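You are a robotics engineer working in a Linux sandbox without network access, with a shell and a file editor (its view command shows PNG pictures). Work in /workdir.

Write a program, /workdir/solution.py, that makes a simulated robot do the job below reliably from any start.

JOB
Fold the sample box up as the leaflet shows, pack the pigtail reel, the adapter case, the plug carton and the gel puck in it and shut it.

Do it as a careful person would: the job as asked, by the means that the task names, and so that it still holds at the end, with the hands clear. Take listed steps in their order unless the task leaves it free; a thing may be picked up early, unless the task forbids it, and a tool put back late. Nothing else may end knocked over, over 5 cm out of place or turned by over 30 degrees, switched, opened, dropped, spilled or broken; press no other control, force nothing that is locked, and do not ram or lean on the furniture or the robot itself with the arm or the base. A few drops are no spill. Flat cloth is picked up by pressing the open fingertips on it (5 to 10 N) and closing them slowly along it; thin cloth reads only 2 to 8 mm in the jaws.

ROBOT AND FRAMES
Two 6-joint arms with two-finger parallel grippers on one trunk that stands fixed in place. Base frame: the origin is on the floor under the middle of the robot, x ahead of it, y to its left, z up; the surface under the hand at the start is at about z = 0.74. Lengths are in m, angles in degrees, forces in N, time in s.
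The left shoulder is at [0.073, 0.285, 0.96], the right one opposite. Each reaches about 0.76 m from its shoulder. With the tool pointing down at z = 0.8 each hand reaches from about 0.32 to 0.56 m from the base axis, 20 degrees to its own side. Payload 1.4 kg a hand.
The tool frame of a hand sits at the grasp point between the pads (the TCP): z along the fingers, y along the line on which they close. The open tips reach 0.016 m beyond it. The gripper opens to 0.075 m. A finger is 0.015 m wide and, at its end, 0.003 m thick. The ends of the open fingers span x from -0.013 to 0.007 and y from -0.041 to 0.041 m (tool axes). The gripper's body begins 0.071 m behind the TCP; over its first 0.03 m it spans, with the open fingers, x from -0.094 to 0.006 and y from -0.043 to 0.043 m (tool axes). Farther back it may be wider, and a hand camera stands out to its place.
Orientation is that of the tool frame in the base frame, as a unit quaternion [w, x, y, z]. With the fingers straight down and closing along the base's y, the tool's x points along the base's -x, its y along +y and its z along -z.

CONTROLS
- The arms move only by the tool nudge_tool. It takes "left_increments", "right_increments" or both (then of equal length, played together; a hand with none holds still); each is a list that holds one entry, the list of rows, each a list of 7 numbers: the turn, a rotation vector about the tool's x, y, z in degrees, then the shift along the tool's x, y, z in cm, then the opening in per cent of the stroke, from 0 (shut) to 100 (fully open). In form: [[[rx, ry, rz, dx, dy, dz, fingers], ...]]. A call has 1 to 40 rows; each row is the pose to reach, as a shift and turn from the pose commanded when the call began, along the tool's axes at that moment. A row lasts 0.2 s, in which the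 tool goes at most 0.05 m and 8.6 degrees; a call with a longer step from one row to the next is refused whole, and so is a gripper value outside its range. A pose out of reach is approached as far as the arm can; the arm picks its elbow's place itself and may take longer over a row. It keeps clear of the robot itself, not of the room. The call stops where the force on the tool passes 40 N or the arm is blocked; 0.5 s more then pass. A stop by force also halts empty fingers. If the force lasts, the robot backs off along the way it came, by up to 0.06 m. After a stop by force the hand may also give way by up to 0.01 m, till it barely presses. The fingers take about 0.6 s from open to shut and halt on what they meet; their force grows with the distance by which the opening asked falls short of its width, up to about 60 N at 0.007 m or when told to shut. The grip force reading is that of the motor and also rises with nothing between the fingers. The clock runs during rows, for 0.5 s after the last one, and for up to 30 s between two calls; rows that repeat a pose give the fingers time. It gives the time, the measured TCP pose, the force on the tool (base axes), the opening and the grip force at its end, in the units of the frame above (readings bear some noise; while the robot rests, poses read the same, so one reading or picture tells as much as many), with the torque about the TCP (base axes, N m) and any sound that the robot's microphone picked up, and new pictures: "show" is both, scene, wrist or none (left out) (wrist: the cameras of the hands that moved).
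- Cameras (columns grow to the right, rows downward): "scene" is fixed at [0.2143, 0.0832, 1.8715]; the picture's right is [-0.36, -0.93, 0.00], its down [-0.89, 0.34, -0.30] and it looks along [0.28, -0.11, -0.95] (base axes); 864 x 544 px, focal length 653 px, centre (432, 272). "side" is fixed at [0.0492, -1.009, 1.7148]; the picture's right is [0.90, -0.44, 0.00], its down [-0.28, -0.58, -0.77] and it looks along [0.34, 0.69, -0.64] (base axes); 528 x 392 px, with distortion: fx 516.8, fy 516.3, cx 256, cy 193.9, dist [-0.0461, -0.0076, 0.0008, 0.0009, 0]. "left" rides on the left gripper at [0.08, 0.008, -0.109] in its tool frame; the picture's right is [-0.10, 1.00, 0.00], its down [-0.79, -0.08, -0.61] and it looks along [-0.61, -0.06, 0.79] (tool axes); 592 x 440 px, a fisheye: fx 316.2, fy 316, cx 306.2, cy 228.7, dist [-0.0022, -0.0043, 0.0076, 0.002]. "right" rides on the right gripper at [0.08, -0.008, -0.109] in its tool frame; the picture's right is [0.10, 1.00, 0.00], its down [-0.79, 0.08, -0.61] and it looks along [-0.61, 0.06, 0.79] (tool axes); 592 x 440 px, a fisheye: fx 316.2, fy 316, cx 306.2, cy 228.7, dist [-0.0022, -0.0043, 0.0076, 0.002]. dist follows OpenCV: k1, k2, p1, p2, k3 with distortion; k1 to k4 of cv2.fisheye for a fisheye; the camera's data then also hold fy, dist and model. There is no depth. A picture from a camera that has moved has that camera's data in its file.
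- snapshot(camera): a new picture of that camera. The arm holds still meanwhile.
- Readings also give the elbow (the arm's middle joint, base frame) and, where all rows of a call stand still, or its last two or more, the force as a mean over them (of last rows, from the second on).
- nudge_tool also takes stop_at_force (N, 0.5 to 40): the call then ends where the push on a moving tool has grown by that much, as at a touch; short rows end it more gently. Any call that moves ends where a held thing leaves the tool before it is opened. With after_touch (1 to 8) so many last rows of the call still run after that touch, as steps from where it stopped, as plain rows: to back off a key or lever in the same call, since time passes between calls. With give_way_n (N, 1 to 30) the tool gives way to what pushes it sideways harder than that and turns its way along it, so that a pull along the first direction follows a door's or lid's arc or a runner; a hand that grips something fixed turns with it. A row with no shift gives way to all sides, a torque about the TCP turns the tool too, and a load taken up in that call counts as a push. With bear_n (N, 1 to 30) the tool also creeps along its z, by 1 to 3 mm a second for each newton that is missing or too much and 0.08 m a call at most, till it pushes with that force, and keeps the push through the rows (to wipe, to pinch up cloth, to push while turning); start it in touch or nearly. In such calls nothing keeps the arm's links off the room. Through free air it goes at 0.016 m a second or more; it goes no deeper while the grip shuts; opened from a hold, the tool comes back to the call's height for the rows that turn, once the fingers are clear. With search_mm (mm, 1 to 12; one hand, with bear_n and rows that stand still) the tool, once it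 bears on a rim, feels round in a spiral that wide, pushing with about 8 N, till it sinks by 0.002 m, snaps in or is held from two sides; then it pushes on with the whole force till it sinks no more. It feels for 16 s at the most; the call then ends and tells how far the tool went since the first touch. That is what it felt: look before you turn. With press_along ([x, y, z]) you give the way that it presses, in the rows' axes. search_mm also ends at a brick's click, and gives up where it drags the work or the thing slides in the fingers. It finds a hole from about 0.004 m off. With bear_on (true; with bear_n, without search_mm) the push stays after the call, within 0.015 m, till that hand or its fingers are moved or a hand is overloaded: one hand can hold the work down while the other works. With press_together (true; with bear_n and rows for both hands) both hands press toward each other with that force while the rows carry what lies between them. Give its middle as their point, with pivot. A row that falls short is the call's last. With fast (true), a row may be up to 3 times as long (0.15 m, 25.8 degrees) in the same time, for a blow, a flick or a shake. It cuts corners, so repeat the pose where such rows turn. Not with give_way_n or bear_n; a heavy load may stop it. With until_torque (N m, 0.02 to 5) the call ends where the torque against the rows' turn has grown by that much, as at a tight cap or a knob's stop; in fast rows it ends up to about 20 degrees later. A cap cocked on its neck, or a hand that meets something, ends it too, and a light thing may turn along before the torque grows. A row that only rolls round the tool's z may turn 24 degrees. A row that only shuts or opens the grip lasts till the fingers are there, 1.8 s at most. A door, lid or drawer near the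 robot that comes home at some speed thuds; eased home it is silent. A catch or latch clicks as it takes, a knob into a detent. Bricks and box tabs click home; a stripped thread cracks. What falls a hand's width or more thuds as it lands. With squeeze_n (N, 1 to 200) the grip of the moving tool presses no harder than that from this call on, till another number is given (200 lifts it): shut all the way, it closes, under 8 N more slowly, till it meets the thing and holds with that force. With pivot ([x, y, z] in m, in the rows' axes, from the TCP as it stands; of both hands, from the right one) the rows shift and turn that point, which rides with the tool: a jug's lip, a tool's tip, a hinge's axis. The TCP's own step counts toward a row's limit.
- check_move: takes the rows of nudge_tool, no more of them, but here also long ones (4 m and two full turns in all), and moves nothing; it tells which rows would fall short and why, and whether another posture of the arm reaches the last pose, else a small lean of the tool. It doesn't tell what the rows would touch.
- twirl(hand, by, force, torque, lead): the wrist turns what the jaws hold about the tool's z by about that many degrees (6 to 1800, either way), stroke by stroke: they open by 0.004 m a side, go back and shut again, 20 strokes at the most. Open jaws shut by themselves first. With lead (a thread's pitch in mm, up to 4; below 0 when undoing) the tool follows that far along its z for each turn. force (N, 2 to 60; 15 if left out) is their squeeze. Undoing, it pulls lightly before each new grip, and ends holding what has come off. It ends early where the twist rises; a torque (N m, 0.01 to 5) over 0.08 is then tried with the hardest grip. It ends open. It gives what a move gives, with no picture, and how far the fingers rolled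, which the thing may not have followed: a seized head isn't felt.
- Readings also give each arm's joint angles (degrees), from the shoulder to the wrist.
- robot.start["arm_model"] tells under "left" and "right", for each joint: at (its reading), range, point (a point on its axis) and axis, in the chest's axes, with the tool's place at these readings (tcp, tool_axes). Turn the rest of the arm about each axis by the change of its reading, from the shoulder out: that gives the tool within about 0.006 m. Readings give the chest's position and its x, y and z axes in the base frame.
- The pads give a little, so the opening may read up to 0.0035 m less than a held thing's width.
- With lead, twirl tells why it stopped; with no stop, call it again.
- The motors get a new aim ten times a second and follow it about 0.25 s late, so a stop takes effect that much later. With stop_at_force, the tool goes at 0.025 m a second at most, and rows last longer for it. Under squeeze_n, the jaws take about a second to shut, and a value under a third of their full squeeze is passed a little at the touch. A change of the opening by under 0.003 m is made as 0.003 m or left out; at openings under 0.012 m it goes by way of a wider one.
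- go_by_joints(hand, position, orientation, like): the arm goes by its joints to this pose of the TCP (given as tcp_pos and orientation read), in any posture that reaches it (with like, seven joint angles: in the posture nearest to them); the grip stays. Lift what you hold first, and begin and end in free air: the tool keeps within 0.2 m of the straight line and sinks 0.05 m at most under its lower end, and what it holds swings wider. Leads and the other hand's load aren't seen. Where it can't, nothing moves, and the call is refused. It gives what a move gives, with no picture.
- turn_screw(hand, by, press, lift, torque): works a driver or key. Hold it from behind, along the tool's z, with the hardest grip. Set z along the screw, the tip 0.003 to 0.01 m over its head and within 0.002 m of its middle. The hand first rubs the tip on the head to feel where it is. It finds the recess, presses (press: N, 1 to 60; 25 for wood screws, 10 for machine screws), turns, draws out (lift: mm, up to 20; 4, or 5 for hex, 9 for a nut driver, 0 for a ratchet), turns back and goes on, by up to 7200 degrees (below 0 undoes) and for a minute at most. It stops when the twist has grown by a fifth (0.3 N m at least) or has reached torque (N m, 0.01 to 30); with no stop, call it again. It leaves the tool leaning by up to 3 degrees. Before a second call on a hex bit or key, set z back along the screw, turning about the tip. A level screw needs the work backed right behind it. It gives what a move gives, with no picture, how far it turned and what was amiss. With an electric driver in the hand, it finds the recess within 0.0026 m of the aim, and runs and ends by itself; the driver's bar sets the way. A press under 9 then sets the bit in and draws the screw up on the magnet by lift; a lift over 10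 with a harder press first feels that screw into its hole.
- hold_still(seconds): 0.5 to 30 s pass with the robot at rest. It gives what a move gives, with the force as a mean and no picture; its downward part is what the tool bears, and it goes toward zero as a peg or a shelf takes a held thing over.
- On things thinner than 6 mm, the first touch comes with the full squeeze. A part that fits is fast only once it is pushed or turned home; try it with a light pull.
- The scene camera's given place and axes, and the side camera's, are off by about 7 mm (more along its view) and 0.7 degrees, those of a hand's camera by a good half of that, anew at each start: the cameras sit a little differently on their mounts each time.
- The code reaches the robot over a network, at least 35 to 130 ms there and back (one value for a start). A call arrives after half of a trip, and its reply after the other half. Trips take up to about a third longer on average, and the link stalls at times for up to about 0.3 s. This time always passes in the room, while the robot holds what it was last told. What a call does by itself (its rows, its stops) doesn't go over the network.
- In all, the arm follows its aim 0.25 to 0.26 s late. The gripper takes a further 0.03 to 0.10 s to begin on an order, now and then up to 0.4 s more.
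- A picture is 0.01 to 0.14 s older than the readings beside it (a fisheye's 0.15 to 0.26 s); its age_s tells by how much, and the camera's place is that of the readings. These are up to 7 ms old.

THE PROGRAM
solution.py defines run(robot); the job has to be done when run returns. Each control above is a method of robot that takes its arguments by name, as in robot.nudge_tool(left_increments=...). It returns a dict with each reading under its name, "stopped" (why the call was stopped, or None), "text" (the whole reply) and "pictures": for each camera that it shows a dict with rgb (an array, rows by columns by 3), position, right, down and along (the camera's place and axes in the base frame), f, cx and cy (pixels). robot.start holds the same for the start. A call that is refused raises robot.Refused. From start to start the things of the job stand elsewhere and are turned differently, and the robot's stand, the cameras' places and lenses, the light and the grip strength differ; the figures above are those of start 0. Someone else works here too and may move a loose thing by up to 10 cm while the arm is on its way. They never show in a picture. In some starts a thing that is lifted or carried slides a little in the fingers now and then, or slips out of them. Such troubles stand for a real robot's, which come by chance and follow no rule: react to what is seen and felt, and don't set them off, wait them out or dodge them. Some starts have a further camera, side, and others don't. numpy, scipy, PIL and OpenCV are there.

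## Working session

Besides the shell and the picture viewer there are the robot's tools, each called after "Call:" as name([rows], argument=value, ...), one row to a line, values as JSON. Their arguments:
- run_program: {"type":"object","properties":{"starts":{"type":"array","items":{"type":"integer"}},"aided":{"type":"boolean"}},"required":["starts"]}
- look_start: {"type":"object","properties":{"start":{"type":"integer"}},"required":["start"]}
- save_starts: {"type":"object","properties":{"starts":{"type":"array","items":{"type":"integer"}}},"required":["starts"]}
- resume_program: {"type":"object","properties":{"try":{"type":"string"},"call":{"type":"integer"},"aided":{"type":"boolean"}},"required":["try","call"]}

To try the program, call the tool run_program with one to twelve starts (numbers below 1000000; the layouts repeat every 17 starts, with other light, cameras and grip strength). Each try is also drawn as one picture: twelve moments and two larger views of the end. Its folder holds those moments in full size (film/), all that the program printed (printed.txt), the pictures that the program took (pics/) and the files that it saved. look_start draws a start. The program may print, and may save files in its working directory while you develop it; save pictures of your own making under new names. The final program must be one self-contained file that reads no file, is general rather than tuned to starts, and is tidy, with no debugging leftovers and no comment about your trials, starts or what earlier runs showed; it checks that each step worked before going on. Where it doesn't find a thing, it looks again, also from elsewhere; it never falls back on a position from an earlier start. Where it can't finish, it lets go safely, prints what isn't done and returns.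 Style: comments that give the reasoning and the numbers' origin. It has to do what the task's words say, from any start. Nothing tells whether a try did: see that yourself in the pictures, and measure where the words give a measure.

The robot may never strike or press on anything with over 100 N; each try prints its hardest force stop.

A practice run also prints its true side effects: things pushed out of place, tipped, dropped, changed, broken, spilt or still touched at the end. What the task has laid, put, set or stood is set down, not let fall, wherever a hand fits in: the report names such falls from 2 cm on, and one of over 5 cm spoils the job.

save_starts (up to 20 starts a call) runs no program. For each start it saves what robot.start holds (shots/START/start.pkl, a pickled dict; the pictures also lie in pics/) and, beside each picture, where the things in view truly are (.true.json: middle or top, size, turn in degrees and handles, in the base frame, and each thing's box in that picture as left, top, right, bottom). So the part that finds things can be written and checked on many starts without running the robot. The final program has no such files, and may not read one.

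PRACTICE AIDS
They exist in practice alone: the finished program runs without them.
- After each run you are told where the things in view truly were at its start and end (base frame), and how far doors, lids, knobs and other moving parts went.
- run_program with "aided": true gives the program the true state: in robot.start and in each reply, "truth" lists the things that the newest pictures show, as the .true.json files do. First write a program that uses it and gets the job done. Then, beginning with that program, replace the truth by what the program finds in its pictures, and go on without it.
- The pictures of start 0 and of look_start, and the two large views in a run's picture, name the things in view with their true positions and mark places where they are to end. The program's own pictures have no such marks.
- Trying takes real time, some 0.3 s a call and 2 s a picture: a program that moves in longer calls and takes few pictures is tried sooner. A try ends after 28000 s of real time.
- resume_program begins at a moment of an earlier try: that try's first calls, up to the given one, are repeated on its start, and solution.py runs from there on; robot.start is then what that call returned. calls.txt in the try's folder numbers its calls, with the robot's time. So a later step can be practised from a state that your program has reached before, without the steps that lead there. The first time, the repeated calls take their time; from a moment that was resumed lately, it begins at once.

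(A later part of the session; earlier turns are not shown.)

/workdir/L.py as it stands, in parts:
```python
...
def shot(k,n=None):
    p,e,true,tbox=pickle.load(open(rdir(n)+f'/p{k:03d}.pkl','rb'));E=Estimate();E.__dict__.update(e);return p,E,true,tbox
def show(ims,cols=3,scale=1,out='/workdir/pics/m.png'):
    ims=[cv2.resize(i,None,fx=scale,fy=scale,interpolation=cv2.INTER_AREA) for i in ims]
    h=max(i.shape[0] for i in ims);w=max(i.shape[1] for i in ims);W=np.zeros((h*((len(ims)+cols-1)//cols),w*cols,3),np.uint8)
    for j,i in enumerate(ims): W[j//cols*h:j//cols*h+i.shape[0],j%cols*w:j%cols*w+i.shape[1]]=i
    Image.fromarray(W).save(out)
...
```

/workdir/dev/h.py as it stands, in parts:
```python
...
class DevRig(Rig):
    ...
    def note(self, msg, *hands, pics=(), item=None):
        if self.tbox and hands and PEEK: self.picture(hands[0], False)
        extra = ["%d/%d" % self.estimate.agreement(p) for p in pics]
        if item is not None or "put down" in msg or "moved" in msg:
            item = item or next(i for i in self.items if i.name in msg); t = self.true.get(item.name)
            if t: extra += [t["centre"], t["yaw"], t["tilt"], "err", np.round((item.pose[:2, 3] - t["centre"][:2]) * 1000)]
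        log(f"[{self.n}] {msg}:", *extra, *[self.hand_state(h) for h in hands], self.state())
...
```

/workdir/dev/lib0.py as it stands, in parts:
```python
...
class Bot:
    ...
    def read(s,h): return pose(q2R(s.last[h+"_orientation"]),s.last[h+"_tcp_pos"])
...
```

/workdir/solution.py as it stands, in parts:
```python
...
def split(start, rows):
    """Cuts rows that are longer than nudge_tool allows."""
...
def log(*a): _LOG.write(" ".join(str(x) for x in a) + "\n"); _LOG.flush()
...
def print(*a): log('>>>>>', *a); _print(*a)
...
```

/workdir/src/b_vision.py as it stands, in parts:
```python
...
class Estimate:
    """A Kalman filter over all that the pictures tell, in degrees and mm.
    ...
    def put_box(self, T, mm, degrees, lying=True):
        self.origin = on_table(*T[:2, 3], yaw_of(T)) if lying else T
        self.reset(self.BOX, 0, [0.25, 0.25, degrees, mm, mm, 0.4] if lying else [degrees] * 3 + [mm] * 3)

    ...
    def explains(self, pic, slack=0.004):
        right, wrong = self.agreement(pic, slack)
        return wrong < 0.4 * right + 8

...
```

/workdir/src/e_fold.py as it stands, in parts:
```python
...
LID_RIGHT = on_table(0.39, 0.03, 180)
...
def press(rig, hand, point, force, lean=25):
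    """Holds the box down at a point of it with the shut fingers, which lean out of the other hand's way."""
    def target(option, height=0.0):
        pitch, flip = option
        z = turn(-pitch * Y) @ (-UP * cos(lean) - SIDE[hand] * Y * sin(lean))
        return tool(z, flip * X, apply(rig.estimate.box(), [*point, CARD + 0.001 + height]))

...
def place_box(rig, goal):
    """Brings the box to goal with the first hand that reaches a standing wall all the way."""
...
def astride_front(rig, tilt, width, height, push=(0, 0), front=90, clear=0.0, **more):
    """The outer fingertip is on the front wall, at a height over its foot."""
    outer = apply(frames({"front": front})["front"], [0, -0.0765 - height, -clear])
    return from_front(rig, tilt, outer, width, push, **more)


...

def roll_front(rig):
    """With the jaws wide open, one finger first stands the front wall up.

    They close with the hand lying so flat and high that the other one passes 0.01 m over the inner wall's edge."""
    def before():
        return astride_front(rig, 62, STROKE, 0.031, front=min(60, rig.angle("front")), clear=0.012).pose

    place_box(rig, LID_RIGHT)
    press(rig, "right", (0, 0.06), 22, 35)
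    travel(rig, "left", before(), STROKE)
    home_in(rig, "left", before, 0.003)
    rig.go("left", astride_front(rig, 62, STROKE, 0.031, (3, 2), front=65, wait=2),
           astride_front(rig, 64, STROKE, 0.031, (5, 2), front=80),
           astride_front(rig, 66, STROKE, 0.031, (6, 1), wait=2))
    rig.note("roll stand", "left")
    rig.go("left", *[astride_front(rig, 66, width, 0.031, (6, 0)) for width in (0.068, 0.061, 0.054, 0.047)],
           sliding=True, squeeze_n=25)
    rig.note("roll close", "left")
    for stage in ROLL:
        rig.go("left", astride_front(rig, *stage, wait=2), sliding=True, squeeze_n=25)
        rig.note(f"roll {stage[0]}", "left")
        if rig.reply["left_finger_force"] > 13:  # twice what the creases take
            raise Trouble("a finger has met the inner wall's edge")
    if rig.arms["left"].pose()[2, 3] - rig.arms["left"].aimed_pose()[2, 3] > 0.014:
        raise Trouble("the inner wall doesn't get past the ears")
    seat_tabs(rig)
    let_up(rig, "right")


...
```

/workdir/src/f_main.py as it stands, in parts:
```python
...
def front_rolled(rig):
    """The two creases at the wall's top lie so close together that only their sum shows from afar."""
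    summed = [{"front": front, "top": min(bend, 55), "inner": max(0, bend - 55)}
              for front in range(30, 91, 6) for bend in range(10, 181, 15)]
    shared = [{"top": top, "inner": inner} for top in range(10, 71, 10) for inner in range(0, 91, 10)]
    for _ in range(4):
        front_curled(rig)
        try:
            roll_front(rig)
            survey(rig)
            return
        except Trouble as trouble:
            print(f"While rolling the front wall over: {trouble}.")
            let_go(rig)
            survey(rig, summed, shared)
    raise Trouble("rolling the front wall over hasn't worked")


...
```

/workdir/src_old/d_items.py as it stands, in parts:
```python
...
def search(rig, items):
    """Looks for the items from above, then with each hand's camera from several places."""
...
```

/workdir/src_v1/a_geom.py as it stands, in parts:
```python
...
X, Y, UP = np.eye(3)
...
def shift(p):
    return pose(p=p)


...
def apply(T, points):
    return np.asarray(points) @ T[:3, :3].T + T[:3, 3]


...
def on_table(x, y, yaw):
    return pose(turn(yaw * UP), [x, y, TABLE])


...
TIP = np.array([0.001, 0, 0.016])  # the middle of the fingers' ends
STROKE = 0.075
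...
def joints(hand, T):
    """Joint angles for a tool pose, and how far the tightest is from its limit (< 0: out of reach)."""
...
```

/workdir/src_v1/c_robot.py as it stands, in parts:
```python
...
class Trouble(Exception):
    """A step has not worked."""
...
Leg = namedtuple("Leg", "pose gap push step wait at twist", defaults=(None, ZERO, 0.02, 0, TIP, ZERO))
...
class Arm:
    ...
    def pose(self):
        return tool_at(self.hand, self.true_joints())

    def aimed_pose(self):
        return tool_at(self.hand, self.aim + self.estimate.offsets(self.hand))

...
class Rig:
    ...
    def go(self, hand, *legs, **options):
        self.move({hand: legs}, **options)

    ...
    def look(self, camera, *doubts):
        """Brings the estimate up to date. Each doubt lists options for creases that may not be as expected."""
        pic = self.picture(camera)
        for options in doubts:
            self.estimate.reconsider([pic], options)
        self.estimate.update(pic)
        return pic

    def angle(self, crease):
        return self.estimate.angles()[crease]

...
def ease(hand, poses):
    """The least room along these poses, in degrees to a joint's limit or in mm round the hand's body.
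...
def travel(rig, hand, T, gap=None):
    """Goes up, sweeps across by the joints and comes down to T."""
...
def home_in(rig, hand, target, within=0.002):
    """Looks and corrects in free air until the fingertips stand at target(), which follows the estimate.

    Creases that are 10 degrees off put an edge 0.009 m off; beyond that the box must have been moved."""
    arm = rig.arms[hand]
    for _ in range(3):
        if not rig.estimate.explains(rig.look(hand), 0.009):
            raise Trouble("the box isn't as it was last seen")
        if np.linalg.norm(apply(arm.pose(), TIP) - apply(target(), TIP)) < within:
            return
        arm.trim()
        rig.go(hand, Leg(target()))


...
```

```bash
cd /workdir; grep -h "pressing\|FORCE" runs/087_*/log.txt | sed -E 's/box [0-9. -]+ y.*//' | cut -c1-190 | head -50; echo; awk '/mark front_up/,0' runs/087_start115/log.txt | grep -v "near " | cut -c1-230 | head -90
```

```text
[94] pressing 18 (0, -1): l tip[-43  30  -1] miss[-4  1 -6][0 1 0] g0.0/0 F[ 0  0 18] 
[141] pressing 18 (0, -1): r tip[42 29  1] miss[ 2 -2 -4][ 0 -1  0] g0.0/41 F[ 1  0 20] 
[197] pressing 9 (0, -1): r tip[41 -1  2] miss[ 2 -1 -2][ 0 -1  0] g0.0/44 F[ 1  1 10] 
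[266] pressing 9 (0, -1): l tip[-43  -2   0] miss[-4 -2 -4][0 1 0] g0.0/43 F[-1  0 10] 
[403] pressing 22 (0, -1): r tip[ 3 63  1] miss[ 3  4 -4][1 0 0] g0.0/44 F[ 1  2 25] 
[404] FORCE right read [-0. -2. 26.] |26| meant [  0.   0. -22.] q [ 22.  46. 103.  18.  60.  25.] ['roll_front', 'travel', 'go', 'move']
[405] FORCE right read [-1. -2. 26.] |27| meant [  0.   0. -22.] q [ 22.  46. 103.  18.  60.  25.] ['home_in', 'look', 'look', 'picture']
[407] FORCE right read [-2. -3. 26.] |26| meant [  0.   0. -22.] q [ 22.  46. 103.  18.  60.  25.] ['roll_front', 'home_in', 'go', 'move']
[410] FORCE right read [-0. -3. 26.] |27| meant [  0.   0. -22.] q [ 22.  46. 103.  18.  60.  25.] ['roll_front', 'home_in', 'go', 'move']
[452] FORCE right read [-2. -1. 27.] |27| meant [  0.   0. -22.] q [ 21.  46. 104.  19.  60.  25.] ['roll_front', 'press', 'go', 'move']
[453] pressing 22 (0, -1): r tip[ 0 64  1] miss[ 1  5 -4][1 0 0] g0.0/40 F[ 2  1 27] 
[455] FORCE right read [-1. -4. 26.] |26| meant [  0.   0. -22.] q [ 21.  46. 104.  19.  60.  24.] ['home_in', 'look', 'look', 'picture']
[457] FORCE right read [-2. -3. 26.] |26| meant [  0.   0. -22.] q [ 21.  46. 104.  19.  60.  24.] ['front_rolled', 'let_go', 'go', 'move']
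[476] FORCE right read [-5. -3. 28.] |29| meant [  0.   0. -22.] q [ 23.  46. 103.  18.  60.  25.] ['roll_front', 'press', 'go', 'move']
[477] pressing 22 (0, -1): r tip[ 2 64  3] miss[ 2  4 -1][1 1 1] g0.0/40 F[ 5  3 28] 
[478] FORCE right read [-4. -2. 28.] |28| meant [  0.   0. -22.] q [ 23.  46. 103.  18.  61.  25.] ['roll_front', 'travel', 'go', 'move']
[479] FORCE right read [-5. -2. 29.] |29| meant [  0.   0. -22.] q [ 23.  46. 103.  18.  61.  25.] ['home_in', 'look', 'look', 'picture']
[481] FORCE right read [-4. -2. 28.] |29| meant [  0.   0. -22.] q [ 23.  46. 103.  18.  61.  25.] ['roll_front', 'home_in', 'go', 'move']
[482] FORCE right read [-4. -1. 28.] |28| meant [  0.   0. -22.] q [ 23.  46. 103.  18.  61.  25.] ['home_in', 'look', 'look', 'picture']
[484] FORCE right read [-5. -1. 28.] |28| meant [  0.   0. -22.] q [ 23.  46. 103.  18.  61.  25.] ['roll_front', 'home_in', 'go', 'move']
[485] FORCE right read [-5. -2. 28.] |29| meant [  0.   0. -22.] q [ 23.  46. 103.  18.  61.  25.] ['home_in', 'look', 'look', 'picture']
[487] FORCE right read [-5. -2. 28.] |28| meant [  0.   0. -22.] q [ 23.  46. 103.  18.  61.  25.] ['roll_front', 'home_in', 'go', 'move']
[488] FORCE right read [-4. -2. 28.] |29| meant [  0.   0. -22.] q [ 23.  46. 103.  18.  61.  25.] ['front_rolled', 'roll_front', 'go', 'move']
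[490] FORCE right read [-4. -0. 28.] |29| meant [  0.   0. -22.] q [ 23.  46. 103.  18.  61.  25.] ['front_rolled', 'roll_front', 'go', 'move']
[492] FORCE right read [-4. -2. 27.] |28| meant [  0.   0. -22.] q [ 23.  46. 103.  18.  61.  25.] ['front_rolled', 'roll_front', 'go', 'move']
[494] FORCE right read [-4. -3. 29.] |29| meant [  0.   0. -22.] q [ 23.  46. 103.  18.  61.  25.] ['front_rolled', 'roll_front', 'go', 'move']
[496] FORCE right read [-4. -2. 28.] |29| meant [  0.   0. -22.] q [ 23.  46. 103.  18.  61.  25.] ['front_rolled', 'roll_front', 'go', 'move']
[498] FORCE right read [-4. -2. 27.] |27| meant [  0.   0. -22.] q [ 23.  46. 103.  17.  61.  25.] ['front_rolled', 'roll_front', 'go', 'move']
[500] FORCE right read [-4. -1. 27.] |28| meant [  0.   0. -22.] q [ 23.  46. 103.  17.  61.  25.] ['front_rolled', 'roll_front', 'go', 'move']
[502] FORCE right read [-4. -1. 28.] |28| meant [  0.   0. -22.] q [ 23.  46. 103.  17.  61.  25.] ['front_rolled', 'roll_front', 'go', 'move']
[504] FORCE right read [-4. -2. 28.] |29| meant [  0.   0. -22.] q [ 23.  46. 103.  17.  61.  25.] ['front_rolled', 'roll_front', 'go', 'move']
[506] FORCE right read [-4. -2. 29.] |29| meant [  0.   0. -22.] q [ 23.  46. 103.  17.  61.  25.] ['seat_tabs', 'squeeze', 'go', 'move']
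[507] FORCE right read [-5. -2. 29.] |29| meant [  0.   0. -22.] q [ 23.  46. 103.  17.  61.  25.] ['seat_tabs', 'squeeze', 'go', 'move']
[508] FORCE right read [-4. -1. 28.] |28| meant [  0.   0. -22.] q [ 23.  46. 103.  17.  62.  25.] ['seat_tabs', 'squeeze', 'go', 'move']
[509] FORCE right read [-4. -2. 28.] |28| meant [  0.   0. -22.] q [ 23.  46. 103.  17.  62.  25.] ['seat_tabs', 'squeeze', 'go', 'move']
[511] FORCE right read [-4. -1. 28.] |28| meant [  0.   0. -22.] q [ 23.  46. 103.  17.  62.  25.] ['front_rolled', 'let_go', 'go', 'move']
[574] FORCE right read [-2. -2. 26.] |27| meant [  0.   0. -22.] q [ 22.  48. 101.  20.  60.  26.] ['roll_front', 'press', 'go', 'move']
[575] pressing 22 (0, -1): r tip[ 3 65  0] miss[ 3  5 -4][1 0 0] g0.0/38 F[ 2  2 26] 
[577] FORCE right read [-1. -4. 27.] |27| meant [  0.   0. -22.] q [ 22.  47. 101.  19.  60.  26.] ['home_in', 'look', 'look', 'picture']
[579] FORCE right read [-3. -3. 27.] |27| meant [  0.   0. -22.] q [ 22.  47. 101.  19.  60.  26.] ['front_rolled', 'let_go', 'go', 'move']
[211] pressing 18 (0, -1): l tip[-42  27  -1] miss[-3 -3 -6][0 2 0] g0.0/11 F[-1  0 19] 
[277] pressing 18 (0, -1): r tip[43 26  1] miss[ 3 -4 -4][ 0 -1  0] g0.0/41 F[ 2  0 19] 
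[330] pressing 9 (0, -1): r tip[42 -2  1] miss[ 3 -2 -4][-1  0  0] g0.0/36 F[ 1  1 11] 
[402] pressing 9 (0, -1): l tip[-42  -2   1] miss[-3 -1 -3][0 1 0] g0.0/37 F[-3  2 13] 
[540] pressing 22 (0, -1): r tip[ 4 65  0] miss[ 3  6 -5][ 2 -1  0] g0.0/37 F[ 0  2 24] 
[573] FORCE right read [-0. -3. 26.] |27| meant [  0.   0. -22.] q [ 23.  46. 104.  16.  58.  30.] ['seat_tabs', 'squeeze', 'go', 'move']
[124] pressing 18 (0, -1): l tip[-44  29   1] miss[-4 -2 -4][0 1 0] g0.0/0 F[-1 -2 18] 
[175] pressing 18 (0, -1): r tip[40 26 -1] miss[ 1 -4 -5][ 0 -1  0] g0.0/44 F[ 1  1 20] 
[230] pressing 9 (0, -1): r tip[42 -1  1] miss[ 3 -1 -3][ 0 -1  0] g0.0/44 F[ 0  0 11] 
[302] pressing 9 (0, -1): l tip[-41  -3   2] miss[-1 -3 -2][-1  1  0] g0.0/40 F[-2  0 11] 

=== mark front_up call 375 t=534
[378] look left 220/4 l tip[  15 -154   87] miss[-1 -2 -2][0 0 0] g39.9/0 F[ 1 -1  1] box 0.392 0.014 1 y178 t0 e[-1 13 -1]2 
[381] look left 272/9 l tip[  16 -146   86] miss[-1 -1  0][0 0 0] g39.9/0 F[ 0 -1  2] box 0.392 0.014 1 y178 t0 e[-1 13 -1]2 
[384] pinched: l tip[   0 -107   40] miss[ 0 -2  3][0 0 0] g2.1/58 F[0 1 0] box 0.392 0.014 1 y178 t0 e[-1 13 -1]2 
[387] held: l tip[  -1 -107   35] miss[-1  1  2][1 0 0] g2.5/25 F[ 1 -2  4] box 0.396 0.015 1 y178 t0 e[-5 12 -1]2 front=41/51 top=88/0 inner=7/0
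[394] survey: 392/7 274/1 295/0 box 0.388 0.012 1 y177 t0 e[ 0 14 -1]2 front=43/40 top=50/57 inner=1/0
=== mark front_curled call 395 t=564
[398] look right 98/11 r tip[ 3 65 30] miss[ 3  1 -1][0 0 0] g0.0/44 F[0 0 1] box 0.388 0.012 1 y177 t0 e[ 0 14 -1]2 
[401] look right 96/9 r tip[ 1 62 32] miss[ 1  2 -2][0 0 0] g0.0/44 F[2 1 0] box 0.388 0.012 1 y177 t0 e[ 0 14 -1]2 
[403] pressing 22 (0, -1): r tip[ 3 63  1] miss[ 3  4 -4][1 0 0] g0.0/44 F[ 1  2 25] box 0.388 0.012 0 y177 t0 e[ 0 14  0]2 
[404] FORCE right read [-0. -2. 26.] |26| meant [  0.   0. -22.] q [ 22.  46. 103.  18.  60.  25.] ['roll_front', 'travel', 'go', 'move']
[405] FORCE right read [-1. -2. 26.] |27| meant [  0.   0. -22.] q [ 22.  46. 103.  18.  60.  25.] ['home_in', 'look', 'look', 'picture']
[406] look left 151/7 l tip[ -2 -94  69] miss[ 0 -1 25][ 3 -2  1] g74.1/0 F[ 3 -8  9] box 0.388 0.012 0 y177 t0 e[ 0 14  0]2 top=63/57
[407] FORCE right read [-2. -3. 26.] |26| meant [  0.   0. -22.] q [ 22.  46. 103.  18.  60.  25.] ['roll_front', 'home_in', 'go', 'move']
[409] look left 149/13 l tip[ -2 -94  68] miss[-2 -5 22][ 3 -3  2] g74.1/0 F[  2 -10  11] box 0.388 0.012 0 y177 t0 e[ 0 14  0]2 front=38/40 top=70/57
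[410] FORCE right read [-0. -3. 26.] |27| meant [  0.   0. -22.] q [ 22.  46. 103.  18.  60.  25.] ['roll_front', 'home_in', 'go', 'move']
[412] look left 29/76 l tip[  2 -96  33] miss[ 1 -4 -9][-2  0  0] g74.3/0 F[ 0 -5  5] box 0.388 0.012 0 y177 t0 e[ 0 14  0]2 front=17/41 top=50/57
>>>>> While rolling the front wall over: the box isn't as it was last seen.
[426] survey: 347/3 214/112 263/31 box 0.388 0.009 1 y177 t0 e[-1 13 -1]2 front=18/38 top=50/19 inner=1/8
[429] look left 306/14 l tip[  27 -143   78] miss[ 3  4 -7][ 0 -1 -1] g39.5/0 F[-1  0  1] box 0.388 0.009 1 y177 t0 e[ 0 13 -1]2 front=18/25 top=50/31 inner=1/15
[432] look left 303/6 l tip[  23 -150   69] miss[ 0  0 -3][ 0  0 -1] g39.5/0 F[0 0 1] box 0.388 0.009 1 y177 t0 e[ 0 13 -1]2 top=50/32
[435] pinched: l tip[  -1 -120   18] miss[-1 -1 -2][-1  0  0] g2.1/58 F[0 1 0] box 0.388 0.007 1 y177 t0 e[ 0 15 -1]2 front=13/23 top=43/32
[438] held: l tip[  -1 -104   28] miss[-1  6 -7][ 2  1 -1] g2.5/26 F[ 3 -3  5] box 0.391 0.004 1 y177 t0 e[-3 18 -1]2 front=27/23 top=116/32 inner=7/16 S+=85/81 E+-=96/84 S-=84/81 E--=98/83
[445] survey: 390/11 285/1 296/0 box 0.388 0.004 1 y176 t0 e[ 0 14 -1]2 front=29/27 top=67/57 inner=1/16 E+-=82/84 E--=82/83
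[448] look right 103/5 r tip[ 1 67 28] miss[ 1  2 -3][0 0 0] g0.0/39 F[0 0 1] box 0.388 0.004 1 y176 t0 e[ 0 14 -1]2 E-+=82/82
[451] look right 103/2 r tip[ 0 64 30] miss[ 0  3 -3][1 0 0] g0.0/40 F[ 0  1 -1] box 0.388 0.004 1 y176 t0 e[ 0 14 -1]2 E-+=82/83
[452] FORCE right read [-2. -1. 27.] |27| meant [  0.   0. -22.] q [ 21.  46. 104.  19.  60.  25.] ['roll_front', 'press', 'go', 'move']
[453] pressing 22 (0, -1): r tip[ 0 64  1] miss[ 1  5 -4][1 0 0] g0.0/40 F[ 2  1 27] box 0.390 0.005 0 y177 t0 e[-2 13  0]1 S-=89/81
[455] FORCE right read [-1. -4. 26.] |26| meant [  0.   0. -22.] q [ 21.  46. 104.  19.  60.  24.] ['home_in', 'look', 'look', 'picture']
[456] look left 63/60 l tip[   2 -102   41] miss[ 2 -9  4][-1 -3  1] g74.3/0 F[ 4 -6  6] box 0.390 0.005 0 y177 t0 e[-3 13  0]1 front=-0/28 top=89/56
>>>>> While rolling the front wall over: the box isn't as it was last seen.
[457] FORCE right read [-2. -3. 26.] |26| meant [  0.   0. -22.] q [ 21.  46. 104.  19.  60.  24.] ['front_rolled', 'let_go', 'go', 'move']
[466] !! anchor [-0.2  1.6  0.2 -0.  -1.   0.7]: box 0.390 0.001 1 y177 t0 e[-3 17 -1]1 front=15/28 top=67/56 S-=84/81
[471] survey: 298/108 279/2 175/101 box 0.390 0.001 1 y177 t0 e[ 0 32 -1]2 top=67/61 inner=1/28 E-+=81/82
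[471] !! anchor [-0.2  1.6  0.1  0.1 -1.   0.7]: box 0.390 0.001 1 y177 t0 e[ 0 32 -1]2 
[475] look right 102/22 r tip[-2 64 32] miss[-2  2  1][0 0 0] g0.0/41 F[1 0 0] box 0.390 0.001 1 y177 t0 e[ 0 32 -1]2 
[476] FORCE right read [-5. -3. 28.] |29| meant [  0.   0. -22.] q [ 23.  46. 103.  18.  60.  25.] ['roll_front', 'press', 'go', 'move']
[477] pressing 22 (0, -1): r tip[ 2 64  3] miss[ 2  4 -1][1 1 1] g0.0/40 F[ 5  3 28] box 0.393 0.002 1 y177 t0 e[-3 31 -1]2 front=-1/26 S-=92/81
[478] FORCE right read [-4. -2. 28.] |28| meant [  0.   0. -22.] q [ 23.  46. 103.  18.  61.  25.] ['roll_front', 'travel', 'go', 'move']
[479] FORCE right read [-5. -2. 29.] |29| meant [  0.   0. -22.] q [ 23.  46. 103.  18.  61.  25.] ['home_in', 'look', 'look', 'picture']
[480] look left 113/33 l tip[  5 -73  85] miss[ 1 15 50][ 9 -3  1] g73.5/0 F[ 4 -1 12] box 0.393 0.002 1 y177 t0 e[-3 31 -1]2 top=90/61 inner=4/27
[481] FORCE right read [-4. -2. 28.] |29| meant [  0.   0. -22.] q [ 23.  46. 103.  18.  61.  25.] ['roll_front', 'home_in', 'go', 'move']
[482] FORCE right read [-4. -1. 28.] |28| meant [  0.   0. -22.] q [ 23.  46. 103.  18.  61.  25.] ['home_in', 'look', 'look', 'picture']
[483] look left 120/33 l tip[  5 -73  85] miss[ 3 17 48][10 -4  0] g73.3/0 F[ 5  0 15] box 0.393 0.002 1 y177 t0 e[-3 30 -1]2 
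[484] FORCE right read [-5. -1. 28.] |28| meant [  0.   0. -22.] q [ 23.  46. 103.  18.  61.  25.] ['roll_front', 'home_in', 'go', 'move']
[485] FORCE right read [-5. -2. 28.] |29| meant [  0.   0. -22.] q [ 23.  46. 103.  18.  61.  25.] ['home_in', 'look', 'look', 'picture']
[486] look left 116/35 l tip[  4 -77  86] miss[ 4 15 50][11 -5  1] g73.3/0 F[ 4  0 16] box 0.393 0.002 1 y177 t0 e[-3 30 -1]2 front=-1/25 top=85/61
[487] FORCE right read [-5. -2. 28.] |28| meant [  0.   0. -22.] q [ 23.  46. 103.  18.  61.  25.] ['roll_front', 'home_in', 'go', 'move']
[488] FORCE right read [-4. -2. 28.] |29| meant [  0.   0. -22.] q [ 23.  46. 103.  18.  61.  25.] ['front_rolled', 'roll_front', 'go', 'move']
[489] roll stand: l tip[  1 -52  86] miss[ 3 14 21][ 6  1 -2] g74.1/0 F[ 1 -2  6] box 0.393 0.002 1 y177 t0 e[-3 30 -1]2 top=75/61
[490] FORCE right read [-4. -0. 28.] |29| meant [  0.   0. -22.] q [ 23.  46. 103.  18.  61.  25.] ['front_rolled', 'roll_front', 'go', 'move']
[491] roll close: l tip[  3 -61  69] miss[ 4  8 15][ 5  0 -1] g48.3/0 F[ 1 -1  4] box 0.393 0.002 1 y177 t0 e[-3 30 -1]2 top=60/61 inner=1/27
[492] FORCE right read [-4. -2. 27.] |28| meant [  0.   0. -22.] q [ 23.  46. 103.  18.  61.  25.] ['front_rolled', 'roll_front', 'go', 'move']
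[493] roll 58: l tip[  5 -55  58] miss[ 5 11  6][ 1  1 -2] g48.3/0 F[-1 -1 -1] box 0.393 0.002 1 y177 t0 e[-3 30 -1]2 top=58/61
[494] FORCE right read [-4. -3. 29.] |29| meant [  0.   0. -22.] q [ 23.  46. 103.  18.  61.  25.] ['front_rolled', 'roll_front', 'go', 'move']
[495] roll 46: l tip[  5 -58  42] miss[ 6  4 -5][-1  1 -2] g48.3/0 F[ 0  0 -1] box 0.393 0.002 1 y177 t0 e[-3 30 -1]2 
[496] FORCE right read [-4. -2. 28.] |29| meant [  0.   0. -22.] q [ 23.  46. 103.  18.  61.  25.] ['front_rolled', 'roll_front', 'go', 'move']
[497] roll 34: l tip[  7 -61  27] miss[  7  -2 -12][-2  0 -2] g45.4/0 F[ 0 -1  0] box 0.393 0.002 1 y177 t0 e[-3 30 -1]2 
[498] FORCE right read [-4. -2. 27.] |27| meant [  0.   0. -22.] q [ 23.  46. 103.  17.  61.  25.] ['front_rolled', 'roll_front', 'go', 'move']
[499] roll 23: l tip[  8 -62  11] miss[  8  -3 -21][-2  0 -2] g42.2/0 F[2 0 2] box 0.393 0.002 1 y178 t0 e[-3 30 -1]1 
[500] FORCE right read [-4. -1. 27.] |28| meant [  0.   0. -22.] q [ 23.  46. 103.  17.  61.  25.] ['front_rolled', 'roll_front', 'go', 'move']
[501] roll 13: l tip[  8 -61   7] miss[  8  -2 -17][-2 -1 -1] g39.3/0 F[1 0 4] box 0.393 0.002 1 y178 t0 e[-3 30 -1]1 E-+=82/82
[502] FORCE right read [-4. -1. 28.] |28| meant [  0.   0. -22.] q [ 23.  46. 103.  17.  61.  25.] ['front_rolled', 'roll_front', 'go', 'move']
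[503] roll 4: l tip[  8 -62   4] miss[  8   0 -14][ 0 -1 -1] g33.2/0 F[ 1 -1  4] box 0.393 0.002 0 y178 t0 e[-3 30  0]1 
[504] FORCE right read [-4. -2. 28.] |29| meant [  0.   0. -22.] q [ 23.  46. 103.  17.  61.  25.] ['front_rolled', 'roll_front', 'go', 'move']
[505] roll -2: l tip[  6 -53   4] miss[  6  12 -11][ 2 -1 -1] g26.2/0 F[ 2 -2  1] box 0.393 0.002 1 y178 t0 e[-3 30 -1]1 
[506] FORCE right read [-4. -2. 29.] |29| meant [  0.   0. -22.] q [ 23.  46. 103.  17.  61.  25.] ['seat_tabs', 'squeeze', 'go', 'move']
[507] FORCE right read [-5. -2. 29.] |29| meant [  0.   0. -22.] q [ 23.  46. 103.  17.  61.  25.] ['seat_tabs', 'squeeze', 'go', 'move']
[508] FORCE right read [-4. -1. 28.] |28| meant [  0.   0. -22.] q [ 23.  46. 103.  17.  62.  25.] ['seat_tabs', 'squeeze', 'go', 'move']
[509] FORCE right read [-4. -2. 28.] |28| meant [  0.   0. -22.] q [ 23.  46. 103.  17.  62.  25.] ['seat_tabs', 'squeeze', 'go', 'move']
[510] squeezed: l tip[  3 -66   8] miss[ 3  7 -8][ 1  0 -1] g0.0/8 F[ 2 -1  0] box 0.394 0.002 1 y178 t0 e[-4 30 -1]1 
>>>>> While rolling the front wall over: the two walls don't lie flat between the fingers.
[511] FORCE right read [-4. -1. 28.] |28| meant [  0.   0. -22.] q [ 23.  46. 103.  17.  62.  25.] ['front_rolled', 'let_go', 'go', 'move']
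[520] !! anchor [ 0.   1.9  0.2 -0.4 -0.  -0.4]: box 0.394 0.002 1 y178 t0 e[-4 30 -1]1 front=11/25 S-=84/81 E-+=70/82
[521] !! anchor [ 0.1  1.8  0.3 -0.6 -0.2  0.1]: box 0.394 0.002 1 y178 t0 e[-4 30 -1]1 
[526] survey: 291/46 265/18 300/2 box 0.394 0.002 1 y178 t0 e[-1 14 -1]2 top=58/11 inner=0/1
[529] look left 143/64 l tip[  30 -167   53] miss[ 6  2 -8][ 0  0 -1] g41.2/0 F[0 0 1] box 0.394 0.002 1 y178 t0 e[ 0 14 -1]2 front=11/17 top=58/18 inner=0/9
[532] look left 138/53 l tip[  27 -170   46] miss[ 4 -1 -3][0 0 0] g41.2/0 F[ 1 -1  0] box 0.394 0.002 1 y178 t0 e[ 0 14 -1]2 front=11/16 inner=0/11
[535] look left 143/48 l tip[  21 -171   49] miss[-1 -1  0][0 0 0] g41.2/0 F[0 1 2] box 0.394 0.002 1 y178 t0 e[ 0 14 -1]2 
[538] pinched: l tip[  -4 -123   16] miss[-4 -1  3][0 0 0] g0.0/35 F[ 0  0 -1] box 0.396 -0.005 1 y177 t0 e[-2 21 -1]3 front=14/15 top=59/18
>>>>> While creasing the front wall's top: the left hand hasn't got the card.
[543] !! anchor [ 0.3  1.8  0.3 -0.6 -0.2  0.1]: box 0.398 -0.011 1 y176 t0 e[-4 27 -1]4 front=17/15
[544] !! anchor [ 0.3  1.7  0.4 -0.7 -0.2  0.1]: box 0.398 -0.011 1 y176 t0 e[-4 27 -1]4 
[549] survey: 337/1 313/0 313/0 box 0.398 -0.011 1 y176 t0 e[ 0 14 -1]2 front=17/17 top=59/48
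[549] !! anchor [ 0.3  1.7  0.3 -0.7 -0.2  0.1]: box 0.398 -0.011 1 y176 t0 e[ 0 14 -1]2 
[553] look left 162/10 l tip[102  -7  59] miss[ 2 -2  0][-1  0 -2] g34.4/0 F[0 1 1] box 0.398 -0.011 1 y176 t0 e[ 0 14 -1]2 
[556] look left 152/7 l tip[102  -3  57] miss[ 2 -3 -1][ 0 -1  0] g34.4/0 F[ 1 -1  0] box 0.398 -0.011 1 y176 t0 e[ 0 14 -1]2 
[559] look left 158/11 l tip[98  1 59] miss[-2  2  1][0 0 0] g34.4/0 F[ 1 -1  1] box 0.398 -0.011 1 y176 t0 e[ 0 14 -1]2 
[562] pinched: l tip[93  4 26] miss[-2  4  4][ 1  0 -1] g2.1/58 F[1 1 4] box 0.402 -0.012 0 y176 t0 e[-4 15  0]2 S+=82/82
[566] look left 170/6 l tip[99 -4 69] miss[-5 -2  6][1 1 0] g30.0/0 F[-1  0 -1] box 0.396 0.016 1 y178 t0 e[-4 12 -1]2 
```

```bash
cd /workdir && cp final_v1.py solution.py && python3 - <<'E'
exec(open('L.py').read())
show([shot(k,'087_start115')[0]['rgb'] for k in (406,409,412)],3,0.8)
E
for d in runs/08[017]_*; do awk '/mark front_curled/{f=1} f&&/look left/{print; exit}' $d/log.txt | sed -E 's/box [0-9. -]+ y.* e\[[^]]*\]-?[0-9]+//' | cut -c1-150; grep -B1 "mark front_curled" $d/log.txt | head -1 | sed -E 's/.*e\[[^]]*\]-?[0-9]+//'; done
python3 - <<'E'
import re,glob,numpy as np
M=[]
for f in glob.glob('/workdir/runs/08[017]_*/log.txt'):
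    L=open(f).read().split('\n')
    for l in L:
        m=re.search(r'look (left|right) .*? miss\[([^\]]*)\].*? F\[([^\]]*)\]',l)
        if m: M.append((np.linalg.norm([float(x) for x in m[2].split()]),f[14:25],l[:130]))
a=np.array([m[0] for m in M]);print(len(a),np.percentile(a,[50,90,99,99.5]))
for m in sorted(M,reverse=True)[:32]: print(round(m[0]),*m[1:])
E
```

```text
[412] look left 24/3 l tip[ -1 -96  46] miss[ 2 -1 -1][ 0 -1  0] g74.5/0 F[2 0 1]  top=45/47
 front=46/45 top=45/47 inner=2/0
[388] look left 69/0 l tip[  0 -91  45] miss[ 2  0 -1][-1 -1  0] g74.6/0 F[1 0 1]  
 front=48/45 top=44/51 inner=2/0
[409] look left 42/43 l tip[  2 -91  40] miss[-3 -1  1][0 1 0] g74.9/0 F[1 0 1]  front=44/36
 front=43/36 top=47/59 inner=2/0
[409] look left 12/0 l tip[  0 -97  46] miss[ 3 -2  0][ 0 -1  0] g74.6/0 F[ 0 -1  1]  E++=82/82
 front=45/45 top=45/46 inner=1/0
[453] look left 63/26 l tip[  1 -92  41] miss[ 0 -3  0][ 0 -1  0] g74.5/0 F[ 1 -1  0]  front=41/36
 front=40/36 top=53/58 inner=1/0
[501] look left 38/2 l tip[ -5 -94  46] miss[-3  0  0][0 1 0] g74.6/0 F[1 0 1]  
 front=45/45 top=43/44 inner=1/0
[407] look left 24/0 l tip[ -6 -96  45] miss[-4  0  0][0 1 0] g74.5/0 F[0 0 1]  
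 front=43/43 top=49/50 inner=2/0
[466] look left 54/0 l tip[  1 -94  41] miss[0 0 1][0 0 0] g74.5/0 F[2 0 1]  front=42/40
 front=40/39 E++=82/82
[416] look left 98/1 l tip[ -4 -95  42] miss[-3 -2  1][0 1 0] g75.0/0 F[1 0 1]  
 front=39/38 top=52/56 inner=1/0
[406] look left 151/7 l tip[ -2 -94  69] miss[ 0 -1 25][ 3 -2  1] g74.1/0 F[ 3 -8  9]  top=63/57
 front=43/40 top=50/57 inner=1/0
[543] look left 19/0 l tip[ -5 -94  42] miss[-4 -1 -2][0 0 0] g74.6/0 F[1 0 1]  
 front=45/41 top=46/53 inner=2/0
[438] look left 14/0 l tip[ -1 -94  42] miss[-1  1 -1][0 1 0] g74.6/0 F[1 0 0]  top=49/52
 front=42/39 top=49/53 inner=2/0 S+=80/79
1043 [ 2.82842712  5.83095189  9.98671573 20.24097899]
52 087_start11 [486] look left 116/35 l tip[  4 -77  86] miss[ 4 15 50][11 -5  1] g73.3/0 F[ 4  0 16] box 0.393 0.002 1 y177 t0 e[-3 30 -1]2 fron
52 087_start11 [480] look left 113/33 l tip[  5 -73  85] miss[ 1 15 50][ 9 -3  1] g73.5/0 F[ 4 -1 12] box 0.393 0.002 1 y177 t0 e[-3 31 -1]2 top=
51 087_start11 [483] look left 120/33 l tip[  5 -73  85] miss[ 3 17 48][10 -4  0] g73.3/0 F[ 5  0 15] box 0.393 0.002 1 y177 t0 e[-3 30 -1]2 
38 087_start11 [578] look left 75/99 l tip[  -8 -102   71] miss[-4 -9 37][ 4 -4  3] g74.1/0 F[  6 -12  16] box 0.397 0.016 0 y178 t0 e[-4 16  0]2
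25 087_start11 [406] look left 151/7 l tip[ -2 -94  69] miss[ 0 -1 25][ 3 -2  1] g74.1/0 F[ 3 -8  9] box 0.388 0.012 0 y177 t0 e[ 0 14  0]2 top=6
23 087_start11 [409] look left 149/13 l tip[ -2 -94  68] miss[-2 -5 22][ 3 -3  2] g74.1/0 F[  2 -10  11] box 0.388 0.012 0 y177 t0 e[ 0 14  0]2 f
11 081_start15 [588] look left 176/5 l tip[ 43 -20  76] miss[ 3  4 10][ 2 -1  0] g53.0/12 F[ 0 -3  0] box 0.401 0.024 0 y-127 t0 e[10  0  0]-1 li
10 087_start11 [529] look left 143/64 l tip[  30 -167   53] miss[ 6  2 -8][ 0  0 -1] g41.2/0 F[0 0 1] box 0.394 0.002 1 y178 t0 e[ 0 14 -1]2 fron
10 087_start11 [456] look left 63/60 l tip[   2 -102   41] miss[ 2 -9  4][-1 -3  1] g74.3/0 F[ 4 -6  6] box 0.390 0.005 0 y177 t0 e[-3 13  0]1 fr
10 081_start15 [453] look right 199/2 r tip[ 10 -70  50] miss[ 4  2 -9][1 0 0] g35.7/0 F[0 0 0] box 0.376 0.032 1 y-180 t0 e[10 -1 -1]0 S+=89/88
10 080_start10 [605] look right 96/0 r tip[-36  27  60] miss[ 4 -6 -7][ 0 -1  1] g41.0/11 F[ 4 -1  0] box 0.418 0.019 0 y-129 t0 e[-6  6  0]1 
10 087_start11 [412] look left 29/76 l tip[  2 -96  33] miss[ 1 -4 -9][-2  0  0] g74.3/0 F[ 0 -5  5] box 0.388 0.012 0 y177 t0 e[ 0 14  0]2 front
10 080_start11 [582] look right 85/0 r tip[-38  33  58] miss[ 4  1 -9][ 0 -1  0] g41.3/11 F[ 0  0 -1] box 0.417 0.015 0 y-130 t0 e[-8  5  0]1 
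10 087_start11 [390] look left 178/5 l tip[-71 -72  69] miss[6 5 6][ 1 -1  0] g30.1/0 F[ 0 -1 -1] box 0.387 -0.048 0 y-93 t0 e[-1  6  0]2 E--=82/
10 080_start11 [579] look right 85/0 r tip[-39  30  57] miss[ 3  1 -9][ 0 -1  0] g41.3/11 F[-3  1  0] box 0.417 0.015 0 y-130 t0 e[-8  5  0]1 
9 080_start10 [625] look right 80/0 r tip[-29 -30  62] miss[ 5 -4 -7][ 0 -2  1] g45.8/11 F[ 4 -1 -1] box 0.418 0.019 0 y-129 t0 e[-6  6  0]1 
9 081_start29 [616] look right 84/0 r tip[-30 -28  59] miss[ 3 -4 -8][-1 -1  0] g45.8/6 F[ 3 -1 -1] box 0.407 0.024 0 y-128 t0 e[4 0 0]0 
9 080_start5/ [457] look right 176/1 r tip[ 15 -71  52] miss[ 6  2 -7][ 1 -1  1] g33.9/0 F[3 2 0] box 0.391 0.028 1 y179 t0 e[-1 10 -1]2 
9 080_start5/ [454] look right 178/2 r tip[ 16 -69  53] miss[ 7  2 -6][1 0 1] g33.9/0 F[1 1 1] box 0.391 0.028 1 y179 t0 e[-1 10 -1]2 
9 080_start11 [600] look right 80/0 r tip[-31 -29  60] miss[ 3 -4 -8][ 0 -1  0] g45.5/11 F[ 4  0 -1] box 0.417 0.015 0 y-130 t0 e[-8  5  0]1 bac
9 087_start11 [587] look right 148/2 r tip[  7 -70  52] miss[ 2  1 -9][1 0 0] g33.9/0 F[ 2  3 -1] box 0.388 0.026 1 y177 t0 e[-2  7 -1]1 
9 087_start11 [774] look right 91/1 r tip[-43  33  73] miss[-2 -3  8][-1  1  0] g41.1/7 F[ 4 -1  0] box 0.415 0.015 0 y-129 t0 e[-2  7  0]1 
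9 081_start13 [767] look left 171/1 l tip[ -7 -38  85] miss[-6  2  6][0 1 0] g0.0/45 F[ 2 -1 -1] box 0.435 0.031 0 y-180 t0 e[-1 13  0]2 back=87
9 081_start16 [288] look left 114/4 l tip[-87 106  68] miss[1 7 5][1 0 0] g49.8/0 F[1 0 1] box 0.387 -0.021 0 y-88 t0 e[-4 -5  0]-2 
9 087_start11 [429] look left 306/14 l tip[  27 -143   78] miss[ 3  4 -7][ 0 -1 -1] g39.5/0 F[-1  0  1] box 0.388 0.009 1 y177 t0 e[ 0 13 -1]2 f
8 081_start15 [559] look left 121/1 l tip[30 35 72] miss[1 2 8][1 0 0] g35.4/7 F[-1 -3 -1] box 0.401 0.024 0 y-127 t0 e[10  0  0]-1 back=29/26 l
8 081_start15 [632] look right 91/0 r tip[-34 -27  60] miss[ 2  0 -8][ 0 -1  0] g45.9/8 F[-4  0 -1] box 0.401 0.024 0 y-127 t0 e[10  0  0]-1 top
8 087_start11 [566] look left 170/6 l tip[99 -4 69] miss[-5 -2  6][1 1 0] g30.0/0 F[-1  0 -1] box 0.396 0.016 1 y178 t0 e[-4 12 -1]2 
8 087_start11 [353] look left 91/0 l tip[-76   3  78] miss[-7  4  0][1 1 0] g0.0/39 F[ 1  0 -2] box 0.386 -0.049 0 y-92 t0 e[-2  9  0]1 S-=84/84
8 087_start11 [201] look left 127/3 l tip[-148   96   27] miss[-2 -6 -5][-1  0  0] g40.7/0 F[ 0 -2  2] box 0.390 -0.030 0 y-93 t0 e[-3 -1  0]-1 
8 087_start11 [200] look left 114/3 l tip[-127   -6   25] miss[ 0 -7 -4][-1  0 -1] g0.0/43 F[ 0 -1  1] box 0.373 -0.050 0 y-92 t0 e[ 2 12  0]2 
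8 081_start15 [456] look right 198/1 r tip[ 10 -71  51] miss[ 3  2 -7][ 1 -1  0] g35.7/0 F[ 1  0 -1] box 0.376 0.032 1 y-180 t0 e[10 -1 -1]0 
```

View /workdir/pics/m.png

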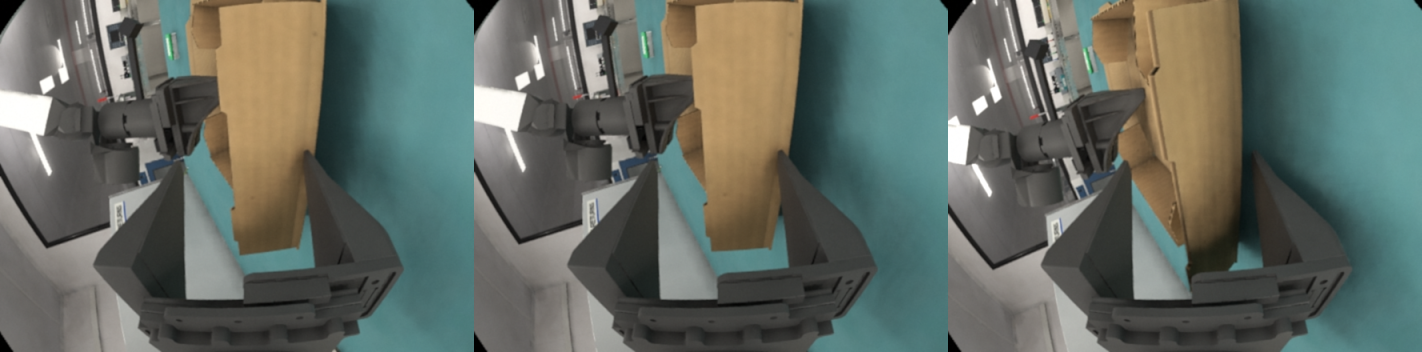

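```bash
cd /workdir && python3 - <<'E'
s=open('src/e_fold.py').read()
old=s[s.index('def roll_front(rig):'):s.index('    rig.go("left", astride_front(rig, 62, STROKE, 0.031, (3, 2), front=65, wait=2),')]
new='''def roll_front(rig):
    """With the jaws wide open, one finger first gets under the sloping front wall and stands it up.

    It comes in lengthwise, since from above it would catch on the curl. The jaws close with the hand
    lying so flat and high that the other finger passes 0.01 m over the inner wall's edge."""
    def before():
        return astride_front(rig, 62, STROKE, 0.031, front=np.clip(rig.angle("front"), 30, 60), clear=0.012).pose

    place_box(rig, LID_RIGHT)
    press(rig, "right", (0, 0.06), 22, 35)
    travel(rig, "left", before() @ shift(-0.045 * UP), STROKE)
    home_in(rig, "left", lambda: before() @ shift(-0.045 * UP), 0.005)
    rig.go("left", Leg(before(), step=0.01))
    home_in(rig, "left", before, 0.003)
'''
s=s.replace(old,new); open('src/e_fold.py','w').write(s)
s=open('src/c_robot.py').read()
old=s[s.index('    Creases that are 10 degrees off put an edge'):s.index('        if np.linalg.norm(apply(arm.pose(), TIP) - apply(target(), TIP)) < within:')]
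new='''    Friction leaves a free hand up to 0.011 m off its aim; one that is much farther off mustn't be driven on.
    Creases that are 10 degrees off put an edge 0.009 m off; beyond that the box must have been moved."""
    arm = rig.arms[hand]
    for _ in range(3):
        if not rig.estimate.explains(rig.look(hand), 0.009):
            raise Trouble("the box isn't as it was last seen")
        if np.linalg.norm(apply(arm.pose(), TIP) - apply(arm.aimed_pose(), TIP)) > 0.02:
            raise Trouble(f"the {hand} hand has met something on its way")
'''
s=s.replace(old,new); open('src/c_robot.py','w').write(s)
s=open('src/f_main.py').read()
s=s.replace('for front in range(30, 91, 6) for bend','for front in range(12, 91, 6) for bend')
open('src/f_main.py','w').write(s)
E
python3 - <<'E'
exec(open('/workdir/L.py').read())
class R: pass
r=R(); r.estimate=Estimate()
for dx in (-.018,0,.018):
  for dy in (-.018,.018):
    for dyaw in(-4.5,4.5):
      r.estimate.put_box(on_table(.39+dx,.03+dy,180+dyaw),1,1); o=[]
      for f in (30,60):
        T=astride_front(r,62,STROKE,.031,front=f,clear=.012).pose
        o+=[round(ease('left',[T]),1),round(ease('left',[T@shift(-.045*UP)]),1),round(joints('left',shift(.06*UP)@T@shift(-.045*UP))[1],1)]
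      print(dx,dy,dyaw,np.array(o))
E
cat > dev/flat.py <<'E'
_new_roll = roll_front
def roll_front(rig):
    if not getattr(rig, "spoilt", 0):
        rig.spoilt = 1
        def before(): return astride_front(rig, 62, STROKE, 0.031, front=min(60, rig.angle("front")), clear=0.012).pose
        press(rig, "right", (0, 0.06), 22, 35)
        travel(rig, "left", shift(0.008 * -Y) @ before(), STROKE)
        rig.go("left", Leg(shift(0.008 * -Y) @ before(), push=-9 * UP, wait=8))
        rig.note("spoilt", "left")
        raise Trouble("test")
    _new_roll(rig)
STAGES = STAGES[:7]
E
echo 'STAGES = STAGES[:7]' > dev/to7.py; echo "087_start115 front_curled" > resume.txt; ./mk to7
```

```text
-0.018 -0.018 -4.5 [24.  24.3 26.3 24.1 24.2 26.2]
-0.018 -0.018 4.5 [25.6 24.2 26.2 25.9 24.3 26.3]
-0.018 0.018 -4.5 [24.3 25.6 27.6 24.2 25.3 26.8]
-0.018 0.018 4.5 [24.2 24.1 26.1 24.4 24.1 26.1]
0 -0.018 -4.5 [24.  24.3 26.3 24.1 24.2 26.2]
0 -0.018 4.5 [25.5 24.2 26.2 25.8 24.3 26.3]
0 0.018 -4.5 [24.3 25.5 25.3 24.2 25.3 24.5]
0 0.018 4.5 [24.2 24.1 26.1 24.4 24.  26. ]
0.018 -0.018 -4.5 [24.  24.3 26.3 24.1 24.2 26.2]
0.018 -0.018 4.5 [25.4 24.2 26.2 25.7 24.3 26.3]
0.018 0.018 -4.5 [24.3 25.5 22.7 24.2 25.2 21.9]
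0.018 0.018 4.5 [24.2 24.1 26.1 24.4 24.  26. ]
```

Call:
resume_program(try="087_start115", call=395, aided=true)

```text
start 115: the program ran to its end; ended at 632 s after 61 calls; force stops 0; side effects: none; picture: runs/088_start115/film.png
truly, at the start (base frame, m): sample box middle [0.339, -0.072, 0.741], turned -90.0 degrees; pigtail reel middle [0.511, 0.26, 0.75], turned 164.0 degrees; sample box inside top [0.341, -0.072, 0.743], turned -90.0 degrees; adapter case middle [0.432, -0.279, 0.75], turned -165.0 degrees; plug carton middle [0.254, 0.15, 0.749], turned -80.0 degrees; gel puck middle [0.231, -0.272, 0.749], turned 55.0 degrees; sample box right side middle [0.339, -0.186, 0.741], turned to 0.0 degrees (shut 90.0, open 0.0); sample box right back ear middle [0.438, -0.186, 0.741], turned to 0.0 degrees (shut 90.0, open 0.0); sample box right front ear middle [0.237, -0.186, 0.741], turned to -0.0 degrees (shut 90.0, open 0.0); sample box left front ear middle [0.237, 0.042, 0.741], turned to -0.0 degrees (shut 90.0, open 0.0); sample box left side middle [0.339, 0.042, 0.741], turned to 0.0 degrees (shut 90.0, open 0.0); sample box right lid wing middle [0.535, -0.176, 0.741], turned to 0.0 degrees (shut 90.0, open 0.0); sample box back wall middle [0.438, -0.072, 0.741], turned to -0.0 degrees (shut 90.0, open 0.0); sample box front wall middle [0.24, -0.072, 0.741], turned to -0.0 degrees (shut 90.0, open 0.0); sample box wall top middle [0.214, -0.072, 0.741], turned to -0.0 degrees (shut 90.0, open 0.0); sample box inner wall middle [0.188, -0.072, 0.741], turned to 0.0 degrees (shut 90.0, open 0.0)
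truly, at the end (base frame, m): sample box middle [0.389, 0.012, 0.742], turned 177.0 degrees; pigtail reel middle [0.363, 0.426, 0.75], turned 156.0 degrees; sample box inside top [0.389, 0.011, 0.743], turned 177.0 degrees; adapter case middle [0.349, -0.426, 0.75], turned 180.0 degrees; plug carton middle [0.464, 0.434, 0.749], turned -1.0 degrees; gel puck middle [0.459, -0.424, 0.749], turned -14.0 degrees; sample box lid flap middle [0.374, -0.27, 0.742], turned to 0.5 degrees (shut 90.0, open 0.0); sample box right lid wing middle [0.275, -0.178, 0.742], turned to 0.1 degrees (shut 90.0, open 0.0); sample box lid middle [0.379, -0.181, 0.742], turned to -0.0 degrees (shut 90.0, open 0.0); sample box wall top middle [0.393, 0.086, 0.787], turned to 79.4 degrees (shut 90.0, open 0.0); sample box right front ear middle [0.329, 0.089, 0.765], turned to 89.6 degrees (shut 90.0, open 0.0); sample box front wall middle [0.393, 0.089, 0.764], turned to 89.5 degrees (shut 90.0, open 0.0); sample box inner wall middle [0.392, 0.082, 0.766], turned to 99.5 degrees (shut 90.0, open 0.0); sample box left lid wing middle [0.483, -0.189, 0.742], turned to 0.1 degrees (shut 90.0, open 0.0); sample box left front ear middle [0.456, 0.082, 0.765], turned to 89.6 degrees (shut 90.0, open 0.0); sample box back wall middle [0.384, -0.087, 0.742], turned to 0.0 degrees (shut 90.0, open 0.0)
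truly, parts that move: sample box right side turns from 90 (shut) to 0 (open) degrees: 0 at the start, 0 to 142.1 on the way, 88.8 at the end; sample box right back ear turns from 90 (shut) to 0 (open) degrees: 0 at the start, -17.8 to 141.2 on the way, 81.4 at the end; sample box right front ear turns from 90 (shut) to 0 (open) degrees: -0 at the start, -16.7 to 141.1 on the way, 89.6 at the end; sample box left front ear turns from 90 (shut) to 0 (open) degrees: -0 at the start, -14.4 to 141.1 on the way, 89.6 at the end; sample box left side turns from 90 (shut) to 0 (open) degrees: 0 at the start, 0 to 141.3 on the way, 88.8 at the end; sample box right lid wing turns from 90 (shut) to 0 (open) degrees: 0 at the start, 0 to 0.1 on the way, 0.1 at the end; sample box back wall turns from 90 (shut) to 0 (open) degrees: -0 at the start, -2 to 2.2 on the way, 0 at the end; sample box front wall turns from 90 (shut) to 0 (open) degrees: -0 at the start, -0 to 92 on the way, 89.5 at the end
```

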